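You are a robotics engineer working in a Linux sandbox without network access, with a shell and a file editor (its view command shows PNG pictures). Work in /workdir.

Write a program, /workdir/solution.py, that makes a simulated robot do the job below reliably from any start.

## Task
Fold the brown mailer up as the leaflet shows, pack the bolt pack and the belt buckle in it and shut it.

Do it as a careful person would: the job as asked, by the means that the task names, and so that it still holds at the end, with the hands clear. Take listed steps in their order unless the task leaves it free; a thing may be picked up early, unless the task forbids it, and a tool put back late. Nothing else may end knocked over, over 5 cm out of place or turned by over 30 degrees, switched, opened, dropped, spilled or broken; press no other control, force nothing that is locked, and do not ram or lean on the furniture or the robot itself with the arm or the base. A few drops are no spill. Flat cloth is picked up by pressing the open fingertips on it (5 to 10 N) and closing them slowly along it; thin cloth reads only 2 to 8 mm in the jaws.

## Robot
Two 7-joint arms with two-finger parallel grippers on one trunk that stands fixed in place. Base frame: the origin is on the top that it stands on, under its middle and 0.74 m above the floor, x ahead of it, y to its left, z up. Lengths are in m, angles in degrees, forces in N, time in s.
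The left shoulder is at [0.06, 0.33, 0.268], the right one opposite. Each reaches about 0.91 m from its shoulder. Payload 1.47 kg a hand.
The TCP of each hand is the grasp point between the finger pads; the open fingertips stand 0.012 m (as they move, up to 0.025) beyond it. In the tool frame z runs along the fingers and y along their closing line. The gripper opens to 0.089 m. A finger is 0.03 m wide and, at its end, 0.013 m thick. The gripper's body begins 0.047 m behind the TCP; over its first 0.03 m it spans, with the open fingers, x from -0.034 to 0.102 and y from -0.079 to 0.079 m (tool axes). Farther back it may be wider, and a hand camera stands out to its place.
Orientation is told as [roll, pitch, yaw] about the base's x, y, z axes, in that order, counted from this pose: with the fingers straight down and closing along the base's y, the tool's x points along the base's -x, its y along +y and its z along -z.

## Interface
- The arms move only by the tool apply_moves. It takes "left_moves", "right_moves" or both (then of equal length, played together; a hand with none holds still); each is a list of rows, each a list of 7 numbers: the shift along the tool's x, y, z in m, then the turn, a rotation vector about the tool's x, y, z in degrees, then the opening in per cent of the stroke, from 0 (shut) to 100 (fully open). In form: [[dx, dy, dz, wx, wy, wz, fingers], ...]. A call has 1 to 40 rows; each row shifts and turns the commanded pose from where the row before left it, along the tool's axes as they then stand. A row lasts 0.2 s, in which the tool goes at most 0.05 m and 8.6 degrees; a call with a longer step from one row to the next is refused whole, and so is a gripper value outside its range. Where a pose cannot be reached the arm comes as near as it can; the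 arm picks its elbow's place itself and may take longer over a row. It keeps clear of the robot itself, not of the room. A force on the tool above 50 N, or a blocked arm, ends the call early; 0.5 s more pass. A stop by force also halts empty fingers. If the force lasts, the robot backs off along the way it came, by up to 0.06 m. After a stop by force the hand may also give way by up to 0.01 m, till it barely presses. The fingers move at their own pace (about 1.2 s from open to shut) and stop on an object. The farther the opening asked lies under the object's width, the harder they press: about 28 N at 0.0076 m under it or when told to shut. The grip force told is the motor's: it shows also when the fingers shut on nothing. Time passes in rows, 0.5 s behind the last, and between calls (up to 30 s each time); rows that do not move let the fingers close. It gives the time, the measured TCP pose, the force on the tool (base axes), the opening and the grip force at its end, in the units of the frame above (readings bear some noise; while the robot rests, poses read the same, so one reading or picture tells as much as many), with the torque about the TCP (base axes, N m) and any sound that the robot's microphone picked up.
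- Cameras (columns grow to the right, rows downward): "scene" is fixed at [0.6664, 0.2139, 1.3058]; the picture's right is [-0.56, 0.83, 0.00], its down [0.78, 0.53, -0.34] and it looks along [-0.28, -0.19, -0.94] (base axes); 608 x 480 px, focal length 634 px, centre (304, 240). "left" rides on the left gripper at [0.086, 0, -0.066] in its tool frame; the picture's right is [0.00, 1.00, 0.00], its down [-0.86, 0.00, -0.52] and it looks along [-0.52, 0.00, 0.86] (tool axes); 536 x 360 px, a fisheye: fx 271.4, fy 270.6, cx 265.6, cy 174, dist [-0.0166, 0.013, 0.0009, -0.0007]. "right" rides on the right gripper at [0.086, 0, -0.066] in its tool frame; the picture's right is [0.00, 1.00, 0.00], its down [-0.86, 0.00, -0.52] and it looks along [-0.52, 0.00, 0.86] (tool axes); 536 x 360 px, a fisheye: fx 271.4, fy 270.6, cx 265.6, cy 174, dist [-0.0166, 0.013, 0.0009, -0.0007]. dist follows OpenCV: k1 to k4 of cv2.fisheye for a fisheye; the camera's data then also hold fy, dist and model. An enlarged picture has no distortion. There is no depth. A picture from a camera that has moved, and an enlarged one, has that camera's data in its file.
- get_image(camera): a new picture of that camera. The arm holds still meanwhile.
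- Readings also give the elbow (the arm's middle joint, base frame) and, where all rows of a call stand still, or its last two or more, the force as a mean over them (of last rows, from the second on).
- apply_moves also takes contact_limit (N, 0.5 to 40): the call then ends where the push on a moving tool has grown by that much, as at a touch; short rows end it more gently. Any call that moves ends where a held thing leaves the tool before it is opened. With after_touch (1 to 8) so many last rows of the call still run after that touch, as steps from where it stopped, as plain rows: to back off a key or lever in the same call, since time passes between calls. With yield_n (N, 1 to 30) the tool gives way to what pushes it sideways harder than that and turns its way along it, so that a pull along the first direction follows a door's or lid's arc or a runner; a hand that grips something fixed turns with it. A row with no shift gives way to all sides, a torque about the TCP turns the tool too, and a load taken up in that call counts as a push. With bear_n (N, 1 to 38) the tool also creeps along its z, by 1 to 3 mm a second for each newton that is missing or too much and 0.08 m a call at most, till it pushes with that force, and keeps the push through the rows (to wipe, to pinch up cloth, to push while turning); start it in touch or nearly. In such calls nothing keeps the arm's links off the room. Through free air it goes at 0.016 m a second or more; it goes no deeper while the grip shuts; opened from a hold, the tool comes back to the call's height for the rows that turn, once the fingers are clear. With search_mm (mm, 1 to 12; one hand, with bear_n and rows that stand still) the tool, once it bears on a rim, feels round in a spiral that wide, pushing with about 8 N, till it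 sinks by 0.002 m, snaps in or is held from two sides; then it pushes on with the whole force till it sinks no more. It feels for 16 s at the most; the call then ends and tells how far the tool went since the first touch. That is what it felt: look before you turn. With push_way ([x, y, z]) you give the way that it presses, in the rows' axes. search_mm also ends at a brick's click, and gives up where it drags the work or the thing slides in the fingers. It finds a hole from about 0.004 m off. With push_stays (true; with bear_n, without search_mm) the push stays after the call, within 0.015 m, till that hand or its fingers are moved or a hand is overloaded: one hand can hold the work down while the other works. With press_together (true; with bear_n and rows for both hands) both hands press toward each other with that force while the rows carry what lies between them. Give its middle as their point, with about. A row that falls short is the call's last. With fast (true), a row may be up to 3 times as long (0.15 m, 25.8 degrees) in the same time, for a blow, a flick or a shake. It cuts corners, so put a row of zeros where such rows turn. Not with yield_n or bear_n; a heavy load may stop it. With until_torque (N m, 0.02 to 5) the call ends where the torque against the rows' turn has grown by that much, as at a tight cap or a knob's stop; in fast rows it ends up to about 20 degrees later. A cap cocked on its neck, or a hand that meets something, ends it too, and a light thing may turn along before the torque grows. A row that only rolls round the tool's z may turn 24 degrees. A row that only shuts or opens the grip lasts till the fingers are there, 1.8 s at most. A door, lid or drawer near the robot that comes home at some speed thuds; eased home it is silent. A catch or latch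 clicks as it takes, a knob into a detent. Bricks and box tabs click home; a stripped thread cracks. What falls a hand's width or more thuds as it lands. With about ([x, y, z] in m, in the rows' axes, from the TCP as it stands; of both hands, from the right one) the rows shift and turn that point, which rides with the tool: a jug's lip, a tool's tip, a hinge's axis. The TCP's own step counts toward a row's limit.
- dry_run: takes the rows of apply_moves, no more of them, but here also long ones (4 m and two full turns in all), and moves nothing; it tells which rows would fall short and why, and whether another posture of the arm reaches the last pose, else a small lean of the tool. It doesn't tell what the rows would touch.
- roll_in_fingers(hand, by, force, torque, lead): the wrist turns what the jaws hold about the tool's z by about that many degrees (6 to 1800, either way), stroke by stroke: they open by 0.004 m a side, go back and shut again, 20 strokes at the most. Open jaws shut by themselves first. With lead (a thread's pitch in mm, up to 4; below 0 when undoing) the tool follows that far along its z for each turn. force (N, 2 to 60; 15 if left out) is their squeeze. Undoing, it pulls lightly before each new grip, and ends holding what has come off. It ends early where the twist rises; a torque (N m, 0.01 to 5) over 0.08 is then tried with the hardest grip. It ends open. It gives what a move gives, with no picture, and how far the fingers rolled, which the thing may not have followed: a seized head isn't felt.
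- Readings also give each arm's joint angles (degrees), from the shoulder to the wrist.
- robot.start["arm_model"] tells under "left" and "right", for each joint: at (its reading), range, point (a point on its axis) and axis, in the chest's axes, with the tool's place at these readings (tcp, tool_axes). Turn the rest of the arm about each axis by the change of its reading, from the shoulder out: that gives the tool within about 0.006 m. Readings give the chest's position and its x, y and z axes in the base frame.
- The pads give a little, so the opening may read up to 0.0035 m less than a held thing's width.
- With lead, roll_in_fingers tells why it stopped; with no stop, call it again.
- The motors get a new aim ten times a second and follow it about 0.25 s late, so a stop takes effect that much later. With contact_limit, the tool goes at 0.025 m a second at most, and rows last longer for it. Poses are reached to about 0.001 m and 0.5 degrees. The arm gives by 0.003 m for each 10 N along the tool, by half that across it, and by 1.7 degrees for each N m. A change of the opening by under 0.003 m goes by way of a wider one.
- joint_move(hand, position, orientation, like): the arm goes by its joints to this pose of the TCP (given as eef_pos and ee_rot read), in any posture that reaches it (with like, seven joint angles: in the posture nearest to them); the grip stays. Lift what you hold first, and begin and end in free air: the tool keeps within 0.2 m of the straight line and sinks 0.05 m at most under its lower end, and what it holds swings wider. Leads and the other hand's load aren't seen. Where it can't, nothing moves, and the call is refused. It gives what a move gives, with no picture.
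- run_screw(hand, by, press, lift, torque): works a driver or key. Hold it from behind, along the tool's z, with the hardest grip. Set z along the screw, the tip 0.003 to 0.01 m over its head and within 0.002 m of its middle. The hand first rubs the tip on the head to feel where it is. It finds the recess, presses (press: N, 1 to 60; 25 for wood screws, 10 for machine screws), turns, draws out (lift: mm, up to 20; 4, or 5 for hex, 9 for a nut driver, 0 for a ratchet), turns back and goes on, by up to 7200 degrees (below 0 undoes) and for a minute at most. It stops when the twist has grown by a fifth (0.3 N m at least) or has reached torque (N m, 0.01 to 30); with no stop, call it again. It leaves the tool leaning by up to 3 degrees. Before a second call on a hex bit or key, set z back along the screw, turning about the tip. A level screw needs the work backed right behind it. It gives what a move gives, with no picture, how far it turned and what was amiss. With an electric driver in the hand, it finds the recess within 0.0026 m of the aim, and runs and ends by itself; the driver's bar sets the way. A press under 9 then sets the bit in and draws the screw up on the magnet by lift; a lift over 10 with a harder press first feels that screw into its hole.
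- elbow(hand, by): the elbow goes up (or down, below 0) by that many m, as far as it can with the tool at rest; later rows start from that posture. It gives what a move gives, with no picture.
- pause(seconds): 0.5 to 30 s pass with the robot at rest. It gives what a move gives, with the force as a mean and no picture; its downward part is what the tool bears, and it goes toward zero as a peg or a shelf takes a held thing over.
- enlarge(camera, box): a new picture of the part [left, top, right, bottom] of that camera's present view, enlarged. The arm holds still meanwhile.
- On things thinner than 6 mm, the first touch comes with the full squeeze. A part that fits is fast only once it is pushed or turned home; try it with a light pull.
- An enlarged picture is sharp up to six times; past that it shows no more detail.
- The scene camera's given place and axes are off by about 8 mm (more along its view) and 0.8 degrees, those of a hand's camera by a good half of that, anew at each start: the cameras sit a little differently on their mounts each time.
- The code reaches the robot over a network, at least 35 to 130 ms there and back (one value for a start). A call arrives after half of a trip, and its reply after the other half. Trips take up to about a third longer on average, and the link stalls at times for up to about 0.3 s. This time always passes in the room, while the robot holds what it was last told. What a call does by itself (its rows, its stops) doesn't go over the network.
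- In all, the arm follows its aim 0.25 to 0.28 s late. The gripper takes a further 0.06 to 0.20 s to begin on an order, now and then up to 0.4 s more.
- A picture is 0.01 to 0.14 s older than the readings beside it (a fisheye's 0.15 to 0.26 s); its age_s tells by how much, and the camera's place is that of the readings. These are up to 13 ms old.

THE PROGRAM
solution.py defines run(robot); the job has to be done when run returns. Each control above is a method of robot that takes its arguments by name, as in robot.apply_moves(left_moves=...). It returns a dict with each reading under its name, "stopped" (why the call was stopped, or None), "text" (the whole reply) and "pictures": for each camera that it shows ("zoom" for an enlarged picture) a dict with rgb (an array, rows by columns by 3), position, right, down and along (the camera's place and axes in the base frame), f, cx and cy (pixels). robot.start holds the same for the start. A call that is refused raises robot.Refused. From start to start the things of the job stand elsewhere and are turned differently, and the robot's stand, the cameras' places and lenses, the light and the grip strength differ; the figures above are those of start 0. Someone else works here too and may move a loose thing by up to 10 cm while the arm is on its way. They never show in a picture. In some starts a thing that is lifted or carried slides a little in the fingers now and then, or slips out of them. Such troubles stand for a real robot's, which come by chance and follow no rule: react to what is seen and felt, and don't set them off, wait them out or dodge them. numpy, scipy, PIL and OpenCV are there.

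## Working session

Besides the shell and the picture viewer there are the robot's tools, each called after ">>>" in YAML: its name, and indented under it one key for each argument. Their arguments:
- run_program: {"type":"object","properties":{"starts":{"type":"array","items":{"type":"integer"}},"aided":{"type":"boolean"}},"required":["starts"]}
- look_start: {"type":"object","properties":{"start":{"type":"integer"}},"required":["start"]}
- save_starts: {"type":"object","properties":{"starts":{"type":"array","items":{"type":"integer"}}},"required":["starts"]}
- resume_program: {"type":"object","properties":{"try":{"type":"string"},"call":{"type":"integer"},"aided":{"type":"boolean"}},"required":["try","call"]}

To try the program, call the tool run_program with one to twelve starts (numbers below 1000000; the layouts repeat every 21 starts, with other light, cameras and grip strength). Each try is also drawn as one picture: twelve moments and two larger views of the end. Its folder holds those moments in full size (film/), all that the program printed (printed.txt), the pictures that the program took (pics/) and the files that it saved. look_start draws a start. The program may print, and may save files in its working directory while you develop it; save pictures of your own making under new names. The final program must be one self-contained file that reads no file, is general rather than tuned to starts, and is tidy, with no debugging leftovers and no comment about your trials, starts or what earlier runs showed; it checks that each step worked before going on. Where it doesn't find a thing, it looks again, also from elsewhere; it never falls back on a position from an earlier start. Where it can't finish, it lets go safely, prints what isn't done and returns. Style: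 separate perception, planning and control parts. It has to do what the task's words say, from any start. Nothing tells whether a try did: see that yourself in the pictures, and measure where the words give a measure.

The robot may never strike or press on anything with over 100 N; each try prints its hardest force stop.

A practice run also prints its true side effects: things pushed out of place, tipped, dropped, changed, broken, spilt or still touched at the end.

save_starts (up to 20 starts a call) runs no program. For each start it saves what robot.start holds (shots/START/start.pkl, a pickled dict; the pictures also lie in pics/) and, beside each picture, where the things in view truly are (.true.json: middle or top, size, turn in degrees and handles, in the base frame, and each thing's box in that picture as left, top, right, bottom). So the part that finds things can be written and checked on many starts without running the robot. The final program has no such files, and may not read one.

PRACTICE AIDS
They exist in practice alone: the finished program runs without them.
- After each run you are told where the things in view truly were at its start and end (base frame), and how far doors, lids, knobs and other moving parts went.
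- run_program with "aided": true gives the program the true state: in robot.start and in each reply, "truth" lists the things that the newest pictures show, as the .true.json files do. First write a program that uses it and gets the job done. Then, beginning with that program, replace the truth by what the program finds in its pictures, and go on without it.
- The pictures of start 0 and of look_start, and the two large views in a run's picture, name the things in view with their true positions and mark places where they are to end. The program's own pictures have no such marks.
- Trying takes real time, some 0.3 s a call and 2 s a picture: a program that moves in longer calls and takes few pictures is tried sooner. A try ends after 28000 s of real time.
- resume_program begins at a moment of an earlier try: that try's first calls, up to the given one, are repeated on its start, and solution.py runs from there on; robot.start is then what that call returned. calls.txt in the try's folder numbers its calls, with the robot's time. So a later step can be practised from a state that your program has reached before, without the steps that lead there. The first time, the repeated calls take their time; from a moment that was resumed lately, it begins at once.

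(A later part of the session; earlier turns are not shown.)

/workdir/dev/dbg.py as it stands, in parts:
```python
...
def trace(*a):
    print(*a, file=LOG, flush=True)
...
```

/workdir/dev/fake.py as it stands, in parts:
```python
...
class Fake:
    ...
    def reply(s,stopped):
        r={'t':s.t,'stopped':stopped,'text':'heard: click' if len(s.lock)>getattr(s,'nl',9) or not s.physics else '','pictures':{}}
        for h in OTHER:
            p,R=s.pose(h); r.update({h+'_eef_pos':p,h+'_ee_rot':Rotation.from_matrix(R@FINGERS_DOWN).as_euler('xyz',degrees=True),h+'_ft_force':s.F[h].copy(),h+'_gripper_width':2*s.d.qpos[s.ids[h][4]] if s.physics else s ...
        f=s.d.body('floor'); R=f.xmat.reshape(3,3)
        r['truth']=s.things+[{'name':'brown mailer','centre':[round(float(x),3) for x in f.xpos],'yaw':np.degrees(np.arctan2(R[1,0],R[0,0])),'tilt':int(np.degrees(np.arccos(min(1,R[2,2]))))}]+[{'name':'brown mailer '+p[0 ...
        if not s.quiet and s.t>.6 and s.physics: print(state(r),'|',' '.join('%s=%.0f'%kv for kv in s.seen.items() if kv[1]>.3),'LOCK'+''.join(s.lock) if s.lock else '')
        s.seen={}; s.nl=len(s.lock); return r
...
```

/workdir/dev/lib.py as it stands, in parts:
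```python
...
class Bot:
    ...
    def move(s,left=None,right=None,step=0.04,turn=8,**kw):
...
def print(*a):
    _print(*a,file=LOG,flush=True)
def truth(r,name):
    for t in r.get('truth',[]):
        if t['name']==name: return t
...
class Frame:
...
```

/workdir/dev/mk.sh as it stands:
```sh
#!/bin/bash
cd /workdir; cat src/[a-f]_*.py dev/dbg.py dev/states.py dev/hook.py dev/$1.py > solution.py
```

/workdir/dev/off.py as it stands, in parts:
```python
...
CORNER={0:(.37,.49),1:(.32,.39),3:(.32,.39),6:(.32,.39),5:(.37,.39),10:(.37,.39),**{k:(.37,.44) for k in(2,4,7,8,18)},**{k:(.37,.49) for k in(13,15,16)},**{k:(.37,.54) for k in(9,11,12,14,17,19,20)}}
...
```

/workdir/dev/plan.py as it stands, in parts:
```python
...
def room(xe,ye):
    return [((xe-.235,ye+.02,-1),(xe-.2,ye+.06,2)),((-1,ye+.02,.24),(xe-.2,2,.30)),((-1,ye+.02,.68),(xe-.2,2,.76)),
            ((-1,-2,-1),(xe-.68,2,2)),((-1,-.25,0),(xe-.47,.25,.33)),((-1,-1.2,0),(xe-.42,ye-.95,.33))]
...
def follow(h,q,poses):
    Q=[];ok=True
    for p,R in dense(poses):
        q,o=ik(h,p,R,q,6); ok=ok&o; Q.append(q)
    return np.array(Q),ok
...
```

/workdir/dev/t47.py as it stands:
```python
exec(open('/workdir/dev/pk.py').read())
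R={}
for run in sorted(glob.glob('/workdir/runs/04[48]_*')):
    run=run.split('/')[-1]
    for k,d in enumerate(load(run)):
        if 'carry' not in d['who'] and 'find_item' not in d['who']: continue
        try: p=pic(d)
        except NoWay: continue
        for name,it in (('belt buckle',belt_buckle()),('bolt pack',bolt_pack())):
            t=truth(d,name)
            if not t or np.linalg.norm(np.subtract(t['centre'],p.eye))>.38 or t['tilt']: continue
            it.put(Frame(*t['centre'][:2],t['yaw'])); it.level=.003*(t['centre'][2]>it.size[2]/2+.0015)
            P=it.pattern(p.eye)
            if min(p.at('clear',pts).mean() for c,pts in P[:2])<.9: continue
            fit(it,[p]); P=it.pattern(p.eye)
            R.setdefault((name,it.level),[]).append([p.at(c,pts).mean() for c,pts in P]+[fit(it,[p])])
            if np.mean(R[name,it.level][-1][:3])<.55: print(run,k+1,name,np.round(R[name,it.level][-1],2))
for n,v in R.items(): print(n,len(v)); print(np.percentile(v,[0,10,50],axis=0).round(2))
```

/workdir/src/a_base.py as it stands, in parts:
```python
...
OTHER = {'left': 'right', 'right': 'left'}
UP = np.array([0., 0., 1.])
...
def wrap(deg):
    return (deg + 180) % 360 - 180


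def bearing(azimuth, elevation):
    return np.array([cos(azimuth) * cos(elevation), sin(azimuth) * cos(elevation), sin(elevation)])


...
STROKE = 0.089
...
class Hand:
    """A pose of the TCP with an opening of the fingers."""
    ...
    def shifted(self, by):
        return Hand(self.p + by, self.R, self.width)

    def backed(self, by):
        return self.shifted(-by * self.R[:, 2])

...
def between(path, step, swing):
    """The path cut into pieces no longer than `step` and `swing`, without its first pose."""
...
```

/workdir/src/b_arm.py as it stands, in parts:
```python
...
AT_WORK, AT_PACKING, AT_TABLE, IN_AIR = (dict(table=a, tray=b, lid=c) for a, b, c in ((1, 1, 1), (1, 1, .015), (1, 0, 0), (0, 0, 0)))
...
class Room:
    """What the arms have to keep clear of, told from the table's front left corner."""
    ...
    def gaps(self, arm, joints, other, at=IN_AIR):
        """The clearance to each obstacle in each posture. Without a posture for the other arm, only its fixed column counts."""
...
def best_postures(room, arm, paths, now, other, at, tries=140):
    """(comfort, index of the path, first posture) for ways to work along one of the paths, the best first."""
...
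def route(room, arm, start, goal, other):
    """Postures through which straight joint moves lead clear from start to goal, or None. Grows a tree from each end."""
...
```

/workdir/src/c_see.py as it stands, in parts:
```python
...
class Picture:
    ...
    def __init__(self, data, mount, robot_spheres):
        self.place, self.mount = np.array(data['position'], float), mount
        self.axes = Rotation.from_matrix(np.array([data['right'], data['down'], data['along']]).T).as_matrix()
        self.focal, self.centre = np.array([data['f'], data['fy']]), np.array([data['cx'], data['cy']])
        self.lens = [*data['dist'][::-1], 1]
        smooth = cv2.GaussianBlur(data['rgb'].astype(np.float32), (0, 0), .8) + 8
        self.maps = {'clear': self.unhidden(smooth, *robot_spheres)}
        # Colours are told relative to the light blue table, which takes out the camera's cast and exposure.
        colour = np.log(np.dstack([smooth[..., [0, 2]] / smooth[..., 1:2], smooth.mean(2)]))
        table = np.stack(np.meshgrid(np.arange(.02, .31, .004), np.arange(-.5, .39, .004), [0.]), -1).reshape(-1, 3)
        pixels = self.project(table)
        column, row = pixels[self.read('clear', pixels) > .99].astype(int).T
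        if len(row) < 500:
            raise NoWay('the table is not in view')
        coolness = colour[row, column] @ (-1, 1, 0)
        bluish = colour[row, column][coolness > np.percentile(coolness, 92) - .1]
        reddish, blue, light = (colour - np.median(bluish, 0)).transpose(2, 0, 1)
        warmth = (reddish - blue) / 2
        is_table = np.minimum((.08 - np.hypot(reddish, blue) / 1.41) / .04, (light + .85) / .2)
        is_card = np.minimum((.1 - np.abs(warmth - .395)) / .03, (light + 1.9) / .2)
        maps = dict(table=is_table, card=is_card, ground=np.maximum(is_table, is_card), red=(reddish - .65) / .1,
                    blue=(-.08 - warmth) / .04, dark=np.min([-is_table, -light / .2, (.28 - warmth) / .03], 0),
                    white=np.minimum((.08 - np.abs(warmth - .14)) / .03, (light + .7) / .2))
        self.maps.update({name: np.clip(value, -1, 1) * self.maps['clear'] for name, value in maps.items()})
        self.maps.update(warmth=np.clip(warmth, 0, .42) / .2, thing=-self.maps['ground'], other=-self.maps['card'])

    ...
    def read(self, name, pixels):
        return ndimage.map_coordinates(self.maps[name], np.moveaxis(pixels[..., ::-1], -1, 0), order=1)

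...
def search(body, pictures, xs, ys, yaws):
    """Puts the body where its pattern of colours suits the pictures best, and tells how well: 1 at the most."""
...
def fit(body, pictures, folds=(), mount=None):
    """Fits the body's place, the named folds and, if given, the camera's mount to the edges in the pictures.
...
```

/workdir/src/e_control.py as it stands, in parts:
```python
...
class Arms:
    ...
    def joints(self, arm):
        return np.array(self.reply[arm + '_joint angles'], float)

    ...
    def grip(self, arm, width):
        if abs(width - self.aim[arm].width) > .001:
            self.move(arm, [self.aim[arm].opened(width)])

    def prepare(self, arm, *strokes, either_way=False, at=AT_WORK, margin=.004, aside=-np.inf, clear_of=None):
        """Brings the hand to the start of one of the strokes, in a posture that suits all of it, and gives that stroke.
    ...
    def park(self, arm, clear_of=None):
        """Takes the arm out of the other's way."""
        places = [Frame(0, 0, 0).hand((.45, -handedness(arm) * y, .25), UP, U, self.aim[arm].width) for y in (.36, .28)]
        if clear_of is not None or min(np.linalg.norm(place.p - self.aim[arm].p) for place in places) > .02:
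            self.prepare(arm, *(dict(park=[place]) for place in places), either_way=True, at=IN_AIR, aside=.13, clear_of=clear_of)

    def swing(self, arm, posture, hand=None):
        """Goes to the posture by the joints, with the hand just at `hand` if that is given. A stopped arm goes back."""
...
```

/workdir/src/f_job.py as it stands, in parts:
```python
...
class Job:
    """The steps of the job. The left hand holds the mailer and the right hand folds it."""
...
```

View /workdir/pics/a.png

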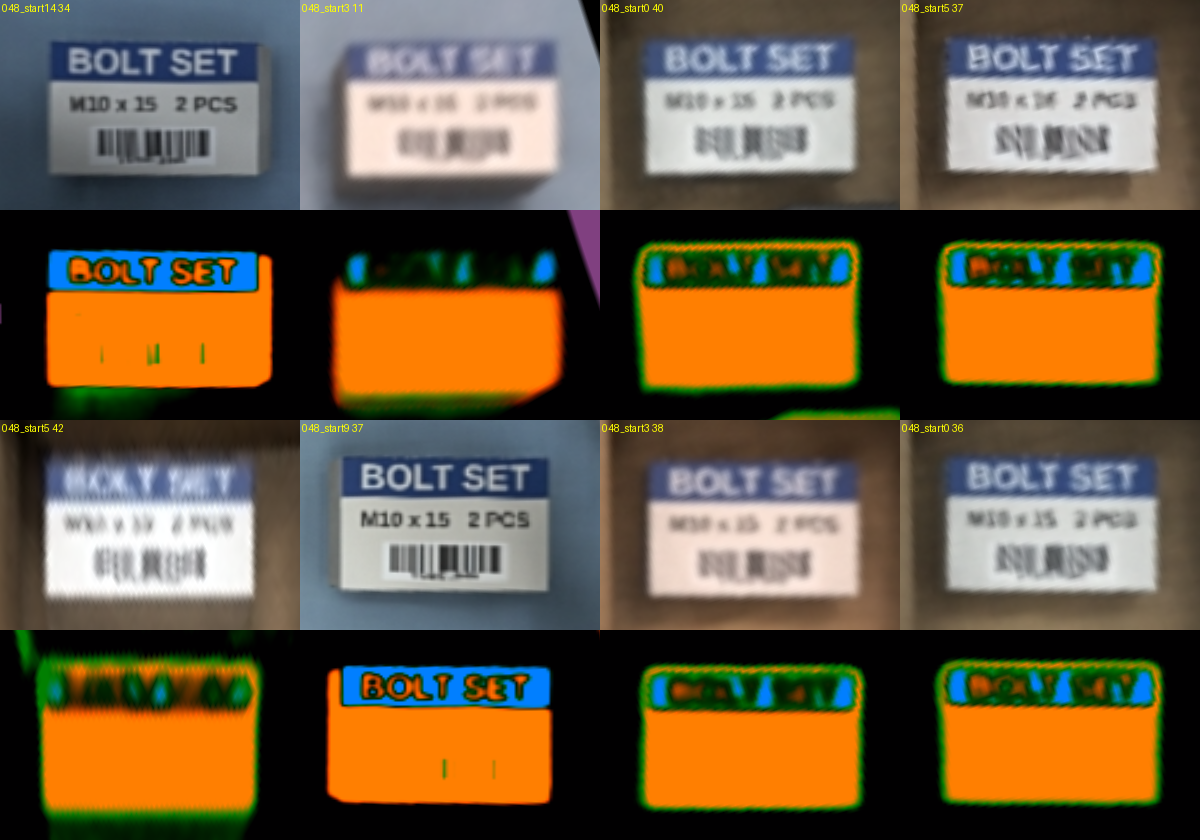

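```bash
cd /workdir && export OMP_NUM_THREADS=1 OPENBLAS_NUM_THREADS=1 && python - <<'EOF'
s=open('/workdir/src/c_see.py').read()
s=s.replace("blue=(-.08 - warmth) / .04,","blue=(blue - .02) / .03,")
open('/workdir/src/c_see.py','w').write(s)
s=open('/workdir/dev/t47.py').read()
s=s.replace("+[fit(it,[p])])","+[fit(it,[p]),-np.linalg.norm(it.values[:2]-t['centre'][:2])*1000,-abs(wrap(it.values[2]-t['yaw']))])")
open('/workdir/dev/t47.py','w').write(s)
EOF
python dev/t47.py; sed -i 's/thing=-self.maps\[.ground.\]/thing=np.maximum(-self.maps["ground"], self.maps["blue"])/' src/c_see.py; python dev/t47.py
```

```text
048_start5 42 bolt pack [ 0.58 -0.3   0.93  0.   -5.77 -1.65]
('bolt pack', 0.0) 26
[[ 0.87  0.67  0.84  0.61 -3.87 -1.43]
 [ 0.96  0.73  0.89  0.81 -2.21 -0.69]
 [ 1.    0.86  1.    0.89 -1.17 -0.34]]
('belt buckle', 0.0) 62
[[ 0.99  0.31  0.75  0.75 -3.58 -1.15]
 [ 1.    0.47  0.83  0.85 -2.99 -0.79]
 [ 1.    0.88  0.97  0.91 -1.69 -0.29]]
('bolt pack', 0.003) 12
[[ 0.58 -0.3   0.62  0.   -5.77 -3.67]
 [ 0.98  0.61  0.87  0.58 -2.52 -3.57]
 [ 1.    0.8   1.    0.67 -1.99 -1.31]]
('belt buckle', 0.003) 3
[[ 1.    0.82  0.85  0.82 -2.51 -0.73]
 [ 1.    0.82  0.85  0.83 -2.46 -0.64]
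 [ 1.    0.86  0.88  0.85 -2.27 -0.3 ]]
048_start5 42 bolt pack [ 0.68 -0.14  0.84  0.48 -4.51 -1.63]
('bolt pack', 0.0) 26
[[ 0.9   0.63  0.82  0.68 -4.09 -2.17]
 [ 0.98  0.73  0.89  0.71 -3.39 -1.31]
 [ 1.    0.87  1.    0.86 -1.13 -0.52]]
('belt buckle', 0.0) 62
[[ 0.99  0.31  0.75  0.67 -3.61 -1.36]
 [ 1.    0.47  0.83  0.81 -3.27 -0.96]
 [ 1.    0.88  0.98  0.89 -1.79 -0.34]]
('bolt pack', 0.003) 12
[[ 0.68 -0.14  0.62  0.48 -4.51 -3.65]
 [ 0.98  0.62  0.84  0.59 -2.49 -3.48]
 [ 1.    0.77  1.    0.68 -1.88 -1.29]]
('belt buckle', 0.003) 3
[[ 1.    0.82  0.85  0.82 -2.51 -0.73]
 [ 1.    0.82  0.85  0.83 -2.46 -0.64]
 [ 1.    0.86  0.88  0.85 -2.27 -0.3 ]]
```

```bash
cd /workdir && sed -i 's/thing=np.maximum(-self.maps\["ground"\], self.maps\["blue"\])/thing=-self.maps['"'"'ground'"'"']/' src/c_see.py && grep -n "thing=" src/c_see.py && grep -n "dry_run" dev/*.py | head; cat dev/t38.py; cat > dev/e19.py <<'EOF'

def rows_of(start, path):
    rows = []
    for last, hand in zip([start] + path, path):
        spin = np.degrees(Rotation.from_matrix(last.R.T @ hand.R).as_rotvec())
        rows.append([float(x) for x in (*last.R.T @ (hand.p - last.p), *spin, min(100, 100 * hand.width / STROKE))])
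    return rows
def run(robot):
    job = Job(robot); A = job.arms
    A.room = Room(.32, .39)
    A.park('right')
    for arm, q, item in (('left', [50, 18, -55, 143, -155, -65, -5], None),):
        q = np.array(q, float)
        for posture in route(A.room, arm, A.joints(arm), q, A.joints(OTHER[arm])): A.swing(arm, posture)
        h = A.aim[arm]
        r = robot.dry_run(**{arm + '_moves': rows_of(h, [h.backed(-.02), h.backed(-.065), h.backed(-.1), h.backed(-.1).shifted(.02 * UP)])})
        trace({k: v for k, v in r.items() if k not in ('truth', 'pictures')})
        r = robot.dry_run(**{arm + '_moves': rows_of(h, [h.backed(-.02)])})
        trace({k: v for k, v in r.items() if k not in ('truth', 'pictures')})
        T = follow(arm, q, [h, h.backed(-.1)])[0][:, 0]; trace(T.round(), A.room.gaps(arm, T, None, AT_TABLE).round(3))
        try: A.move(arm, [h.backed(-.065)]); A.move(arm, [h.backed(-.09)])
        except Trouble: pass
        trace(A.reply['text'])
EOF
dev/mk.sh e19
```

```text
34:        self.maps.update(warmth=np.clip(warmth, 0, .42) / .2, thing=-self.maps['ground'], other=-self.maps['card'])
dev/e7.py:3:    trace(robot.dry_run(right_moves=[[0,0,.01,0,0,0,50]]*3)['text'][:600])
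dev/e7.py:4:    trace(robot.dry_run(right_moves=[[0,0,0,6,0,0,50]]*3)['text'][:600])
dev/e7.py:5:    trace(robot.dry_run(right_moves=[[0,0,0,-6,0,0,50]]*3)['text'][:600])
# packing dry run with given or random item places
exec(open("/workdir/dev/t37.py").read().split("if __name__")[0]); import io,contextlib
def one(a):
    global locate_item
    (xe,ye),shift,P,B=a; job=setup(xe,ye,shift,14 if ye>.5 else 0); t0=time.time(); buf=io.StringIO()
    for it,v in zip(job.items,(P,B)): it.put(Frame(*v))
    R=job.arms.robot; R.q={'left':np.array([-10,17,60,128,0,80,0.]),'right':np.array([10,-17,-12,128,-4,68,0.])} if 0 else R.q
    locate_item=lambda it,*a:True; Eyes.picture=lambda e,a:None; Arms.feel=lambda *a:None; Job.look=lambda *a:None; Eyes.find_item=lambda *a:None
    def prep(a,arm,*st,**k):
        who=sys._getframe(1).f_code.co_name
        try: o=_prep(a,arm,*st,**k)
        except NoWay:
            print('-'+who[:4]+arm[0],end=' '); raise
        if who=='prepare_past': f=sys._getframe(2).f_locals; print('[%s %d %d %s %.0f]'%(arm[0],f['lean'],f['way'],'box' if f['packed'] else np.round(f['group'][0].origin[:2],2),1000*f['margin']),end=' ')
        return o
    Arms.prepare=prep
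    with contextlib.redirect_stdout(buf):
        try:
            job.arms.room=Room(.37,.54 if ye>.5 else .49); job.mind(); job.arms.park('right'); job.arms.prepare('left',dict(a=[Frame(0,0,0).hand((.4,.1,.4),UP,U,.08)]),either_way=True,at=IN_AIR); job.arms.room=Room(xe,ye); job.mind(); job.arms.park('left')
            for it,u in zip(job.items,(.03,-.031)): job.pack(it,u); it.level=CARD; print('|',end=' ')
        except Trouble as e: print('FAIL',e)
    return '%s %.2f P%s B%s cpu%.0f '%((xe,ye),shift,np.round(P,2),np.round(B,2),time.time()-t0)+buf.getvalue().strip()[:300]
if __name__=='__main__':
    cases=[]
    for s in eval(sys.argv[1]):
        if s<42:
            r=start(s); g=lambda n:(lambda t:(*t['centre'][:2],t['yaw']) if t else (.2,.38,30))(truth(r,n)); cases.append((CORNER[s%21],0,g('bolt pack'),g('belt buckle')))
        else:
            rng=np.random.default_rng(s); xe,ye=CORNER[rng.integers(21)]
            while 1:
                P=rng.uniform((.08,-.45,0),(xe-.05,-.17,360)); B=rng.uniform((.04,.17,0),(xe-.05,ye-.06,360))
                if np.hypot(P[0]-.06,P[1]+.33)>.11 and np.hypot(B[0]-.06,B[1]-.33)>.11 and box_gap(work_place(Room(xe,ye),1,0).from_base((*P[:2],0)),(-.1,-.06,-1),(.1,.06,1))>.045: break
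            cases.append(((xe,ye),0,P,B))
    for s,o in zip(eval(sys.argv[1]),Pool(2,maxtasksperchild=1).imap(one,cases)): print(s,o,flush=True)
```

>>> run_program:
  starts: [3]
  aided: true

```text
start 3: the program ran to its end; ended at 11 s after 7 calls; force stops 0; side effects: none; picture: runs/051_start3/film.png
truly, at the start (base frame, m): brown mailer middle [0.167, -0.101, 0.002], turned 119.0 degrees; bolt pack middle [0.244, -0.44, 0.009], turned -138.0 degrees; brown mailer inside top [0.163, -0.103, 0.003], turned 119.0 degrees; belt buckle middle [0.114, 0.23, 0.011], turned 22.0 degrees; push rivet middle [0.01, -0.677, 0.017], turned -90.0 degrees; heater key middle [0.085, -0.685, 0.014], turned 78.0 degrees; push rivet middle [0.01, -0.633, 0.017], turned -90.0 degrees; switch slider middle [0.155, -0.685, 0.017], turned 90.0 degrees; fan key middle [0.085, -0.627, 0.014], turned 74.0 degrees; rivet block middle [0.01, -0.655, 0.009], turned 90.0 degrees; switch slider middle [0.155, -0.627, 0.017], turned 96.0 degrees; memory key middle [0.23, -0.685, 0.014], turned 90.0 degrees; relay middle [0.085, -0.57, 0.008], turned 90.0 degrees; circuit board middle [0.0, -0.9, 0.021], turned 90.0 degrees; switch slider middle [0.155, -0.569, 0.017], turned 102.0 degrees; memory key middle [0.23, -0.627, 0.014], turned 86.0 degrees
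truly, at the end (base frame, m): brown mailer middle [0.167, -0.101, 0.002], turned 119.0 degrees; bolt pack middle [0.244, -0.44, 0.009], turned -138.0 degrees; brown mailer inside top [0.163, -0.103, 0.003], turned 119.0 degrees; belt buckle middle [0.114, 0.23, 0.011], turned 22.0 degrees; brown mailer right inner wall middle [0.072, 0.068, 0.002], turned to 0.0 degrees (shut 90.0, open 0.0); brown mailer right front ear middle [0.187, 0.041, 0.002], turned to -0.0 degrees (shut 90.0, open 0.0); brown mailer right wall top middle [0.089, 0.039, 0.002], turned to 0.0 degrees (shut 90.0, open 0.0); brown mailer right outer wall middle [0.106, 0.008, 0.002], turned to -0.0 degrees (shut 90.0, open 0.0); brown mailer left inner wall middle [0.261, -0.271, 0.002], turned to 0.0 degrees (shut 90.0, open 0.0); brown mailer left front ear middle [0.299, -0.159, 0.002], turned to -0.0 degrees (shut 90.0, open 0.0); brown mailer left wall top middle [0.245, -0.241, 0.002], turned to 0.0 degrees (shut 90.0, open 0.0); brown mailer front wall middle [0.244, -0.058, 0.002], turned to 0.0 degrees (shut 90.0, open 0.0); brown mailer right back ear middle [0.035, -0.043, 0.002], turned to 0.0 degrees (shut 90.0, open 0.0); brown mailer left outer wall middle [0.228, -0.21, 0.002], turned to -0.0 degrees (shut 90.0, open 0.0); brown mailer left back ear middle [0.147, -0.244, 0.002], turned to 0.0 degrees (shut 90.0, open 0.0); brown mailer back wall middle [0.09, -0.144, 0.002], turned to -0.0 degrees (shut 90.0, open 0.0)
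truly, parts that move: brown mailer left inner wall turns from 90 (shut) to 0 (open) degrees: 0 at the start, 0 to 0 on the way, 0 at the end; brown mailer left front ear turns from 90 (shut) to 0 (open) degrees: -0 at the start, -0 to -0 on the way, -0 at the end; brown mailer left wall top turns from 90 (shut) to 0 (open) degrees: 0 at the start, 0 to 0 on the way, 0 at the end; brown mailer left outer wall turns from 90 (shut) to 0 (open) degrees: -0 at the start, -0 to -0 on the way, -0 at the end; brown mailer front wall turns from 90 (shut) to 0 (open) degrees: 0 at the start, 0 to 0 on the way, 0 at the end; brown mailer left back ear turns from 90 (shut) to 0 (open) degrees: 0 at the start, 0 to 0 on the way, 0 at the end; brown mailer right front ear turns from 90 (shut) to 0 (open) degrees: -0 at the start, -0 to -0 on the way, -0 at the end; brown mailer right inner wall turns from 90 (shut) to 0 (open) degrees: 0 at the start, 0 to 0 on the way, 0 at the end
```

```bash
cd /workdir && cut -c1-900 runs/051_start3/log.txt
```

```text
  t3 r prepare park<run [-26 -19  30 128  10  69  -1]
{'stopped': None, 'text': "left hand would fall short: row 2, 3 (row 2: the arm would meet the robot's body; short by 0.024 m and 0.0 degrees; no clear posture reaches the last pose from here)", 'left hand would fall short': "row 2, 3 (row 2: the arm would meet the robot's body; short by 0.024 m and 0.0 degrees; no clear posture reaches the last pose from here)"}
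{'stopped': None, 'text': 'every row is in reach', 'every row is in reach': ''}
[[  50.   18.  -55.  143. -155.  -65.   -5.]
 [  49.   21.  -53.  147. -151.  -60.   -9.]
 [  47.   24.  -49.  151. -146.  -55.  -14.]
 [  44.   28.  -45.  154. -140.  -50.  -20.]] [[0.028 0.043 0.061 0.079]
 [0.345 0.354 0.365 0.379]
 [0.113 0.117 0.12  0.122]
 [0.127 0.133 0.129 0.123]
 [0.108 0.119 0.135 0.155]
 [0.418 0.425 0.435 0.447]
 [0.209 0.211 0.214 0.218]
 [0.83  0.822 0.809 0.795]
 [0.228 0.225 0.223 0.217]
 [0.242 0.222 0.203 0.187]
 [0.147 0.12  0.093 0.066]
 [0.166 0.138 0.111 0.084]
 [0.071 0.059 0.045 0.028]
 [0.128 0.138 0.147 0.155]
 [0.473 0.468 0.462 0.455]]
  t11 l run<<module>  F[0 0 0] w0.0888  the left arm did not get through: it fell short
t: 11.1
left_eef_pos: [0.1775, 0.258, 0.0838]
left_ee_rot: [0.0, 35.3, 21.7]
left_ft_force: [-0.2, 0.1, 0.5]
left_wrist_torque: [-0.01, -0.05, 0.0]
left_gripper_width: 0.0888
left_grasp_force: 0.1
left_joint angles: [46.5, 20.5, -49.6, 147.7, -151.1, -58.6, -8.4]
left_elbow: [0.1808, 0.2593, 0.5313]
left hand out of reach, approached as far as the arm can: row 5 (row 5: the arm would meet the robot's body; short by 0.011 m and 0.0 degrees)
right_eef_pos: [0.4499, -0.2802, 0.2616]
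right_ee_rot: [-0.1, 0.0, 179.9]
right_ft_force: [-0.4, 0.8, 0.7]
right_wrist_torque: [-0.01, 0.0, -0.01]
right_gripper_width: 0.0887
right_grasp_force: 0.0
right_joint angles: [-26.0, -18.5, 29.6, 127.6, 9.8, 69.0, -1.1]
right_elbow: [0.0274, -0.2856, 0.5604]
left joints allow a turn about the tool's z of: [130.0, 0.0]
chest position: [-0.0, -0.0001, 0.268]
chest axes: [[1.0, 0.0, 0.0], [0.0, 1.0, 0.0], [0.0, 0.0, 1.0]]
```

```bash
cd /workdir && export OMP_NUM_THREADS=1 OPENBLAS_NUM_THREADS=1 && cat > dev/e20.py <<'EOF'

def rows_of(start, path):
    rows = []
    for last, hand in zip([start] + path, path):
        spin = np.degrees(Rotation.from_matrix(last.R.T @ hand.R).as_rotvec())
        rows.append([float(x) for x in (*last.R.T @ (hand.p - last.p), *spin, min(100, 100 * hand.width / STROKE))])
    return rows
def run(robot):
    job = Job(robot); A = job.arms
    A.room = Room(.37, .54); F = Frame(0, 0, 0)
    A.park('left')
    base = np.array([.06, .33, 0]); out = bearing(-70, 0)
    for name, cam in (('-x', -70), ('y', 20), ('+x', 110)):
        start = F.hand(base + .24 * out + .1 * UP, UP, bearing(cam, 0), .05)
        end = F.hand(base + .13 * out + .02 * UP, UP, bearing(cam, 0), .05)
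        try: A.prepare('right', dict(a=[start, start.shifted(-.07 * UP), start.shifted(-.07 * UP - .04 * out)]), at=AT_TABLE)
        except NoWay: trace(name, 'no way'); continue
        for real, asked in ((0, 0), (0, .089), (.056, .056), (.089, .089)):
            A.grip('right', real); res = []
            for z in (.008, .05, .12):
                h = A.aim['right']; a = Hand(np.r_[h.p[:2], z + .02], h.R, asked); b = a.shifted(-.24 * out)
                t = robot.dry_run(right_moves=rows_of(h, [a, b]))['text']
                m = re.search(r'short by ([\d.]+) m', t); res.append((m and float(m[1]), t.split('(')[1][:45] if m else t))
            trace(name, real, asked, res)
    A.grip('right', .056)
    A.park('right')
    for name, cam in (('-x', 0), ('y', 90), ('+x', 180)):
        out = U; base = np.zeros(3)
        start = F.hand(base + .28 * out + .1 * UP, UP, bearing(cam, 0), .056)
        try: A.prepare('right', dict(a=[start, start.shifted(-.07 * UP), start.shifted(-.07 * UP - .06 * out)]), at=AT_TABLE)
        except NoWay: trace(name, 'no way'); continue
        res = []
        for z in (.008, .05, .12):
            h = A.aim['right']; a = Hand(np.r_[h.p[:2], z + .02], h.R, .056); b = a.shifted(-.28 * out)
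            t = robot.dry_run(right_moves=rows_of(h, [a, b]))['text']
            m = re.search(r'short by ([\d.]+) m', t); res.append((m and float(m[1]), t.split('(')[1][:45] if m else t))
        trace('pole', name, res)
EOF
dev/mk.sh e20; cat > dev/t49.py <<'EOF'
exec(open('/workdir/dev/off.py').read())
for s in range(21):
    r=start(s); o=''
    for n in ('bolt pack','belt buckle'):
        t=truth(r,n)
        if not t: o+=' | ?'; continue
        c=np.array(t['centre'][:2]); b=np.array([.06,.33*np.sign(c[1])]); d=b-c
        o+=' | %s %s yaw%4.0f d=%.3f rel%4.0f'%(n[5:],c,t['yaw'],np.linalg.norm(d),wrap(np.degrees(np.arctan2(d[1],d[0]))-t['yaw']))
    print(s,CORNER[s],o)
EOF
python dev/t49.py
```

```text
0 (0.37, 0.49)  | pack [ 0.282 -0.283] yaw-139 d=0.227 rel -29 | buckle [0.248 0.325] yaw  23 d=0.188 rel 155
1 (0.32, 0.39)  | pack [ 0.2 -0.4] yaw-128 d=0.157 rel -79 | buckle [0.044 0.187] yaw 123 d=0.144 rel -39
2 (0.37, 0.44)  | pack [ 0.247 -0.382] yaw  75 d=0.194 rel  89 | buckle [0.2   0.281] yaw  80 d=0.148 rel  81
3 (0.32, 0.39)  | pack [ 0.244 -0.44 ] yaw-138 d=0.214 rel -73 | buckle [0.114 0.23 ] yaw  22 d=0.114 rel  96
4 (0.37, 0.44)  | pack [ 0.15  -0.432] yaw 105 d=0.136 rel  26 | buckle [0.287 0.335] yaw -45 d=0.227 rel-134
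5 (0.37, 0.39)  | pack [ 0.245 -0.397] yaw 102 d=0.197 rel  58 | buckle [0.228 0.222] yaw-164 d=0.200 rel -49
6 (0.32, 0.39)  | pack [ 0.2   -0.388] yaw 145 d=0.152 rel  12 | buckle [0.121 0.217] yaw-165 d=0.128 rel -77
7 (0.37, 0.44)  | pack [ 0.26  -0.307] yaw  -1 d=0.201 rel-172 | buckle [0.184 0.317] yaw -91 d=0.125 rel -95
8 (0.37, 0.44)  | pack [ 0.203 -0.331] yaw -33 d=0.143 rel-147 | buckle [0.197 0.354] yaw-173 d=0.139 rel   3
9 (0.37, 0.54)  | pack [ 0.195 -0.317] yaw 159 d=0.136 rel  27 | buckle [0.274 0.394] yaw  89 d=0.223 rel 108
10 (0.37, 0.39)  | pack [ 0.194 -0.363] yaw  16 d=0.138 rel 150 | buckle [0.225 0.334] yaw-168 d=0.165 rel -11
11 (0.37, 0.54)  | pack [ 0.139 -0.243] yaw 129 d=0.118 rel  99 | buckle [0.179 0.375] yaw -35 d=0.127 rel-124
12 (0.37, 0.54)  | pack [ 0.123 -0.202] yaw  47 d=0.143 rel-163 | buckle [0.222 0.397] yaw 142 d=0.175 rel  60
13 (0.37, 0.49)  | pack [ 0.26  -0.265] yaw -48 d=0.210 rel-114 | buckle [0.306 0.333] yaw 110 d=0.246 rel  71
14 (0.37, 0.54)  | pack [ 0.129 -0.211] yaw -74 d=0.138 rel -46 | buckle [0.263 0.376] yaw  87 d=0.208 rel 106
15 (0.37, 0.49)  | pack [ 0.213 -0.369] yaw  88 d=0.158 rel  78 | buckle [0.263 0.324] yaw-119 d=0.203 rel -63
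16 (0.37, 0.49)  | pack [ 0.29  -0.337] yaw 127 d=0.230 rel  51 | buckle [0.251 0.412] yaw -76 d=0.208 rel -81
17 (0.37, 0.54)  | pack [ 0.291 -0.259] yaw  -9 d=0.242 rel-154 | buckle [0.19  0.374] yaw -44 d=0.137 rel-117
18 (0.37, 0.44)  | pack [ 0.228 -0.361] yaw  60 d=0.171 rel 110 | buckle [0.202 0.353] yaw 109 d=0.144 rel  80
19 (0.37, 0.54)  | pack [ 0.199 -0.289] yaw 152 d=0.145 rel  44 | buckle [0.265 0.358] yaw   9 d=0.207 rel 179
20 (0.37, 0.54)  | pack [ 0.115 -0.174] yaw -70 d=0.165 rel -39 | ?
```

>>> run_program:
  starts: [14]

```text
start 14: the program ran to its end; ended at 50 s after 66 calls; force stops 0; side effects: none; picture: runs/052_start14/film.png
truly, at the start (base frame, m): brown mailer middle [0.216, 0.062, 0.002], turned 71.0 degrees; bolt pack middle [0.129, -0.211, 0.009], turned -74.0 degrees; brown mailer inside top [0.213, 0.063, 0.003], turned 71.0 degrees; belt buckle middle [0.263, 0.376, 0.011], turned 87.0 degrees; brown mailer front wall middle [0.299, 0.033, 0.002], turned to 0.0 degrees (shut 90.0, open 0.0); brown mailer left front ear middle [0.261, -0.075, 0.002], turned to -0.0 degrees (shut 90.0, open 0.0); brown mailer right front ear middle [0.336, 0.142, 0.002], turned to -0.0 degrees (shut 90.0, open 0.0); brown mailer left outer wall middle [0.175, -0.056, 0.002], turned to -0.0 degrees (shut 90.0, open 0.0); brown mailer left wall top middle [0.164, -0.089, 0.002], turned to 0.0 degrees (shut 90.0, open 0.0); brown mailer left inner wall middle [0.153, -0.122, 0.002], turned to 0.0 degrees (shut 90.0, open 0.0); brown mailer right outer wall middle [0.257, 0.18, 0.002], turned to -0.0 degrees (shut 90.0, open 0.0); brown mailer right inner wall middle [0.28, 0.245, 0.002], turned to 0.0 degrees (shut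 90.0, open 0.0); brown mailer right wall top middle [0.269, 0.213, 0.002], turned to 0.0 degrees (shut 90.0, open 0.0); brown mailer back wall middle [0.133, 0.091, 0.002], turned to -0.0 degrees (shut 90.0, open 0.0); brown mailer left back ear middle [0.097, -0.018, 0.002], turned to 0.0 degrees (shut 90.0, open 0.0); brown mailer right back ear middle [0.172, 0.199, 0.002], turned to 0.0 degrees (shut 90.0, open 0.0)
truly, at the end (base frame, m): brown mailer middle [0.216, 0.062, 0.002], turned 71.0 degrees; bolt pack middle [0.129, -0.211, 0.009], turned -74.0 degrees; brown mailer inside top [0.213, 0.063, 0.003], turned 71.0 degrees; belt buckle middle [0.263, 0.376, 0.011], turned 87.0 degrees; brown mailer front wall middle [0.299, 0.033, 0.002], turned to 0.0 degrees (shut 90.0, open 0.0); brown mailer left front ear middle [0.261, -0.075, 0.002], turned to -0.0 degrees (shut 90.0, open 0.0); brown mailer left outer wall middle [0.175, -0.056, 0.002], turned to -0.0 degrees (shut 90.0, open 0.0); brown mailer left wall top middle [0.164, -0.089, 0.002], turned to 0.0 degrees (shut 90.0, open 0.0); brown mailer right front ear middle [0.336, 0.142, 0.002], turned to -0.0 degrees (shut 90.0, open 0.0); brown mailer back wall middle [0.133, 0.091, 0.002], turned to -0.0 degrees (shut 90.0, open 0.0); brown mailer left inner wall middle [0.153, -0.122, 0.002], turned to 0.0 degrees (shut 90.0, open 0.0); brown mailer right outer wall middle [0.257, 0.18, 0.002], turned to -0.0 degrees (shut 90.0, open 0.0); brown mailer left back ear middle [0.097, -0.018, 0.002], turned to 0.0 degrees (shut 90.0, open 0.0); brown mailer right wall top middle [0.269, 0.213, 0.002], turned to 0.0 degrees (shut 90.0, open 0.0); brown mailer right back ear middle [0.172, 0.199,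 0.002], turned to 0.0 degrees (shut 90.0, open 0.0); brown mailer right inner wall middle [0.28, 0.245, 0.002], turned to 0.0 degrees (shut 90.0, open 0.0)
truly, parts that move: brown mailer front wall turns from 90 (shut) to 0 (open) degrees: 0 at the start, 0 to 0 on the way, 0 at the end; brown mailer left front ear turns from 90 (shut) to 0 (open) degrees: -0 at the start, -0 to -0 on the way, -0 at the end; brown mailer right front ear turns from 90 (shut) to 0 (open) degrees: -0 at the start, -0 to -0 on the way, -0 at the end; brown mailer left outer wall turns from 90 (shut) to 0 (open) degrees: -0 at the start, -0 to -0 on the way, -0 at the end; brown mailer left wall top turns from 90 (shut) to 0 (open) degrees: 0 at the start, 0 to 0 on the way, 0 at the end; brown mailer left inner wall turns from 90 (shut) to 0 (open) degrees: 0 at the start, 0 to 0 on the way, 0 at the end; brown mailer right outer wall turns from 90 (shut) to 0 (open) degrees: -0 at the start, -0 to -0 on the way, -0 at the end; brown mailer right inner wall turns from 90 (shut) to 0 (open) degrees: 0 at the start, 0 to 0 on the way, 0 at the end
```

```bash
cd /workdir && grep -v "^  t" runs/052_start14/log.txt | sed "s/row 2: the arm would meet //g" | cut -c1-260
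```

```text
-x 0 0 [(0.184, 'the other arm; shor'), (0.183, 'the other arm; shor'), (0.183, 'the other arm; shor')]
-x 0 0.089 [(0.184, 'the other arm; shor'), (0.183, 'the other arm; shor'), (0.183, 'the other arm; shor')]
-x 0.056 0.056 [(0.184, 'the other arm; shor'), (0.183, 'the other arm; shor'), (0.183, 'the other arm; shor')]
-x 0.089 0.089 [(0.184, 'the other arm; shor'), (0.183, 'the other arm; shor'), (0.183, 'the other arm; shor')]
y 0 0 [(0.186, 'the other arm; shor'), (0.183, 'the other arm; shor'), (0.18, 'the other arm; shor')]
y 0 0.089 [(0.186, 'the other arm; shor'), (0.183, 'the other arm; shor'), (0.18, 'the other arm; shor')]
y 0.056 0.056 [(0.186, 'the other arm; shor'), (0.183, 'the other arm; shor'), (0.18, 'the other arm; shor')]
y 0.089 0.089 [(0.186, 'the other arm; shor'), (0.183, 'the other arm; shor'), (0.18, 'the other arm; shor')]
+x 0 0 [(0.186, 'the other arm; shor'), (0.184, 'the other arm; shor'), (0.219, 'the other arm; shor')]
+x 0 0.089 [(0.186, 'the other arm; shor'), (0.184, 'the other arm; shor'), (0.219, 'the other arm; shor')]
+x 0.056 0.056 [(0.186, 'the other arm; shor'), (0.184, 'the other arm; shor'), (0.219, 'the other arm; shor')]
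+x 0.089 0.089 [(0.186, 'the other arm; shor'), (0.184, 'the other arm; shor'), (0.219, 'the other arm; shor')]
pole -x [(0.072, "the robot's body; s"), (0.061, "the robot's body; s"), (0.043, "the robot's body; s")]
pole y [(0.102, "the robot's body; s"), (0.092, "the robot's body; s"), (0.07, "the robot's body; s")]
pole +x [(0.13, "the robot's body; s"), (0.115, "the robot's body; s"), (0.097, "the robot's body; s")]
```

```bash
cd /workdir && export OMP_NUM_THREADS=1 OPENBLAS_NUM_THREADS=1 && cat > dev/e20.py <<'EOF'

def rows_of(start, path):
    rows = []
    for last, hand in zip([start] + path, path):
        spin = np.degrees(Rotation.from_matrix(last.R.T @ hand.R).as_rotvec())
        rows.append([float(x) for x in (*last.R.T @ (hand.p - last.p), *spin, min(100, 100 * hand.width / STROKE))])
    return rows
def run(robot):
    job = Job(robot); A = job.arms
    A.room = Room(.37, .54); F = Frame(0, 0, 0); rng = np.random.default_rng(1); data = []
    def probe(arm, goal):
        h = A.aim[arm]; path = between([h, Hand(goal, h.R, h.width)], .006, 5)[:40]
        t = robot.dry_run(**{arm + '_moves': rows_of(h, path)})['text']
        m = re.search(r'\(row (\d+): ([^;]*); short by ([\d.]+) m and ([\d.]+)', t)
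        data.append(dict(arm=arm, q=A.joints(arm), other=A.joints(OTHER[arm]), path=[(a.p, a.R) for a in [h] + path], hit=m and m.groups(), text=t))
        pickle.dump(data, open('probe.pkl', 'wb'))
    base = np.array([.06, .33, 0])
    for arm, away in (('right', (.55, .5, .5)), ('left', (.45, -.36, .25))):
        A.prepare(OTHER[arm], dict(a=[F.hand(away, bearing(200, 45), UP, .05)]), dict(a=[F.hand(away, UP, U, .05)]), either_way=True, at=IN_AIR)
        n = 0
        for _ in range(80):
            az = rng.uniform(-90, -30) if arm == 'right' else rng.uniform(-70, 20); out = bearing(az, 0)
            back = bearing(az + rng.uniform(-100, 100), rng.uniform(40, 90))
            start = F.hand(base + rng.uniform(.19, .24) * out + .09 * UP, back, bearing(rng.uniform(0, 360), 0), .06)
            goal = base + .12 * out + .03 * UP
            if max(best_postures(A.room, arm, [[start, Hand(goal, start.R, .06)]], A.joints(arm), A.joints(OTHER[arm]), AT_TABLE), key=itemgetter(0), default=[-1])[0] < -.02: continue
            try: A.prepare(arm, dict(a=[start, start.shifted(.6 * (goal - start.p))]), at=AT_TABLE)
            except NoWay: continue
            for k in range(6):
                probe(arm, base + rng.uniform(-.07, .07) * np.cross(out, UP) + rng.uniform(.0, .06) * UP)
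            n += 1
            if n == 14: break
EOF
dev/mk.sh e20
```

```text
(no output)
```

>>> run_program:
  starts: [14]
  aided: true

```text
start 14: the program ran to its end; ended at 138 s after 217 calls; force stops 0; side effects: none; picture: runs/053_start14/film.png
truly, at the start (base frame, m): brown mailer middle [0.216, 0.062, 0.002], turned 71.0 degrees; bolt pack middle [0.129, -0.211, 0.009], turned -74.0 degrees; brown mailer inside top [0.213, 0.063, 0.003], turned 71.0 degrees; belt buckle middle [0.263, 0.376, 0.011], turned 87.0 degrees; brown mailer front wall middle [0.299, 0.033, 0.002], turned to 0.0 degrees (shut 90.0, open 0.0); brown mailer left front ear middle [0.261, -0.075, 0.002], turned to -0.0 degrees (shut 90.0, open 0.0); brown mailer right front ear middle [0.336, 0.142, 0.002], turned to -0.0 degrees (shut 90.0, open 0.0); brown mailer left outer wall middle [0.175, -0.056, 0.002], turned to -0.0 degrees (shut 90.0, open 0.0); brown mailer left wall top middle [0.164, -0.089, 0.002], turned to 0.0 degrees (shut 90.0, open 0.0); brown mailer left inner wall middle [0.153, -0.122, 0.002], turned to 0.0 degrees (shut 90.0, open 0.0); brown mailer right outer wall middle [0.257, 0.18, 0.002], turned to -0.0 degrees (shut 90.0, open 0.0); brown mailer right inner wall middle [0.28, 0.245, 0.002], turned to 0.0 degrees (shut 90.0, open 0.0); brown mailer right wall top middle [0.269, 0.213, 0.002], turned to 0.0 degrees (shut 90.0, open 0.0); brown mailer back wall middle [0.133, 0.091, 0.002], turned to -0.0 degrees (shut 90.0, open 0.0); brown mailer left back ear middle [0.097, -0.018, 0.002], turned to 0.0 degrees (shut 90.0, open 0.0); brown mailer right back ear middle [0.172, 0.199, 0.002], turned to 0.0 degrees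 (shut 90.0, open 0.0)
truly, at the end (base frame, m): brown mailer middle [0.216, 0.062, 0.002], turned 71.0 degrees; bolt pack middle [0.129, -0.211, 0.009], turned -74.0 degrees; brown mailer inside top [0.213, 0.063, 0.003], turned 71.0 degrees; belt buckle middle [0.263, 0.376, 0.011], turned 87.0 degrees; brown mailer right outer wall middle [0.257, 0.18, 0.002], turned to -0.0 degrees (shut 90.0, open 0.0); brown mailer right back ear middle [0.172, 0.199, 0.002], turned to 0.0 degrees (shut 90.0, open 0.0); brown mailer right wall top middle [0.269, 0.213, 0.002], turned to 0.0 degrees (shut 90.0, open 0.0); brown mailer right inner wall middle [0.28, 0.245, 0.002], turned to 0.0 degrees (shut 90.0, open 0.0); brown mailer right front ear middle [0.336, 0.142, 0.002], turned to -0.0 degrees (shut 90.0, open 0.0); brown mailer right lid wing middle [0.086, 0.219, 0.002], turned to 0.0 degrees (shut 90.0, open 0.0); brown mailer back wall middle [0.133, 0.091, 0.002], turned to -0.0 degrees (shut 90.0, open 0.0); brown mailer front wall middle [0.299, 0.033, 0.002], turned to 0.0 degrees (shut 90.0, open 0.0); brown mailer lid middle [0.051, 0.119, 0.002], turned to -0.0 degrees (shut 90.0, open 0.0); brown mailer left back ear middle [0.097, -0.018, 0.002], turned to 0.0 degrees (shut 90.0, open 0.0); brown mailer tuck flap middle [-0.027, 0.146, 0.002], turned to -0.0 degrees (shut 90.0, open 0.0); brown mailer left outer wall middle [0.175, -0.056, 0.002], turned to -0.0 degrees (shut 90.0, open 0.0)
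truly, parts that move: brown mailer front wall turns from 90 (shut) to 0 (open) degrees: 0 at the start, 0 to 0 on the way, 0 at the end; brown mailer left front ear turns from 90 (shut) to 0 (open) degrees: -0 at the start, -0 to -0 on the way, -0 at the end; brown mailer right front ear turns from 90 (shut) to 0 (open) degrees: -0 at the start, -0 to -0 on the way, -0 at the end; brown mailer left outer wall turns from 90 (shut) to 0 (open) degrees: -0 at the start, -0 to -0 on the way, -0 at the end; brown mailer left wall top turns from 90 (shut) to 0 (open) degrees: 0 at the start, 0 to 0 on the way, 0 at the end; brown mailer left inner wall turns from 90 (shut) to 0 (open) degrees: 0 at the start, 0 to 0 on the way, 0 at the end; brown mailer right outer wall turns from 90 (shut) to 0 (open) degrees: -0 at the start, -0 to -0 on the way, -0 at the end; brown mailer right inner wall turns from 90 (shut) to 0 (open) degrees: 0 at the start, 0 to 0 on the way, 0 at the end
```

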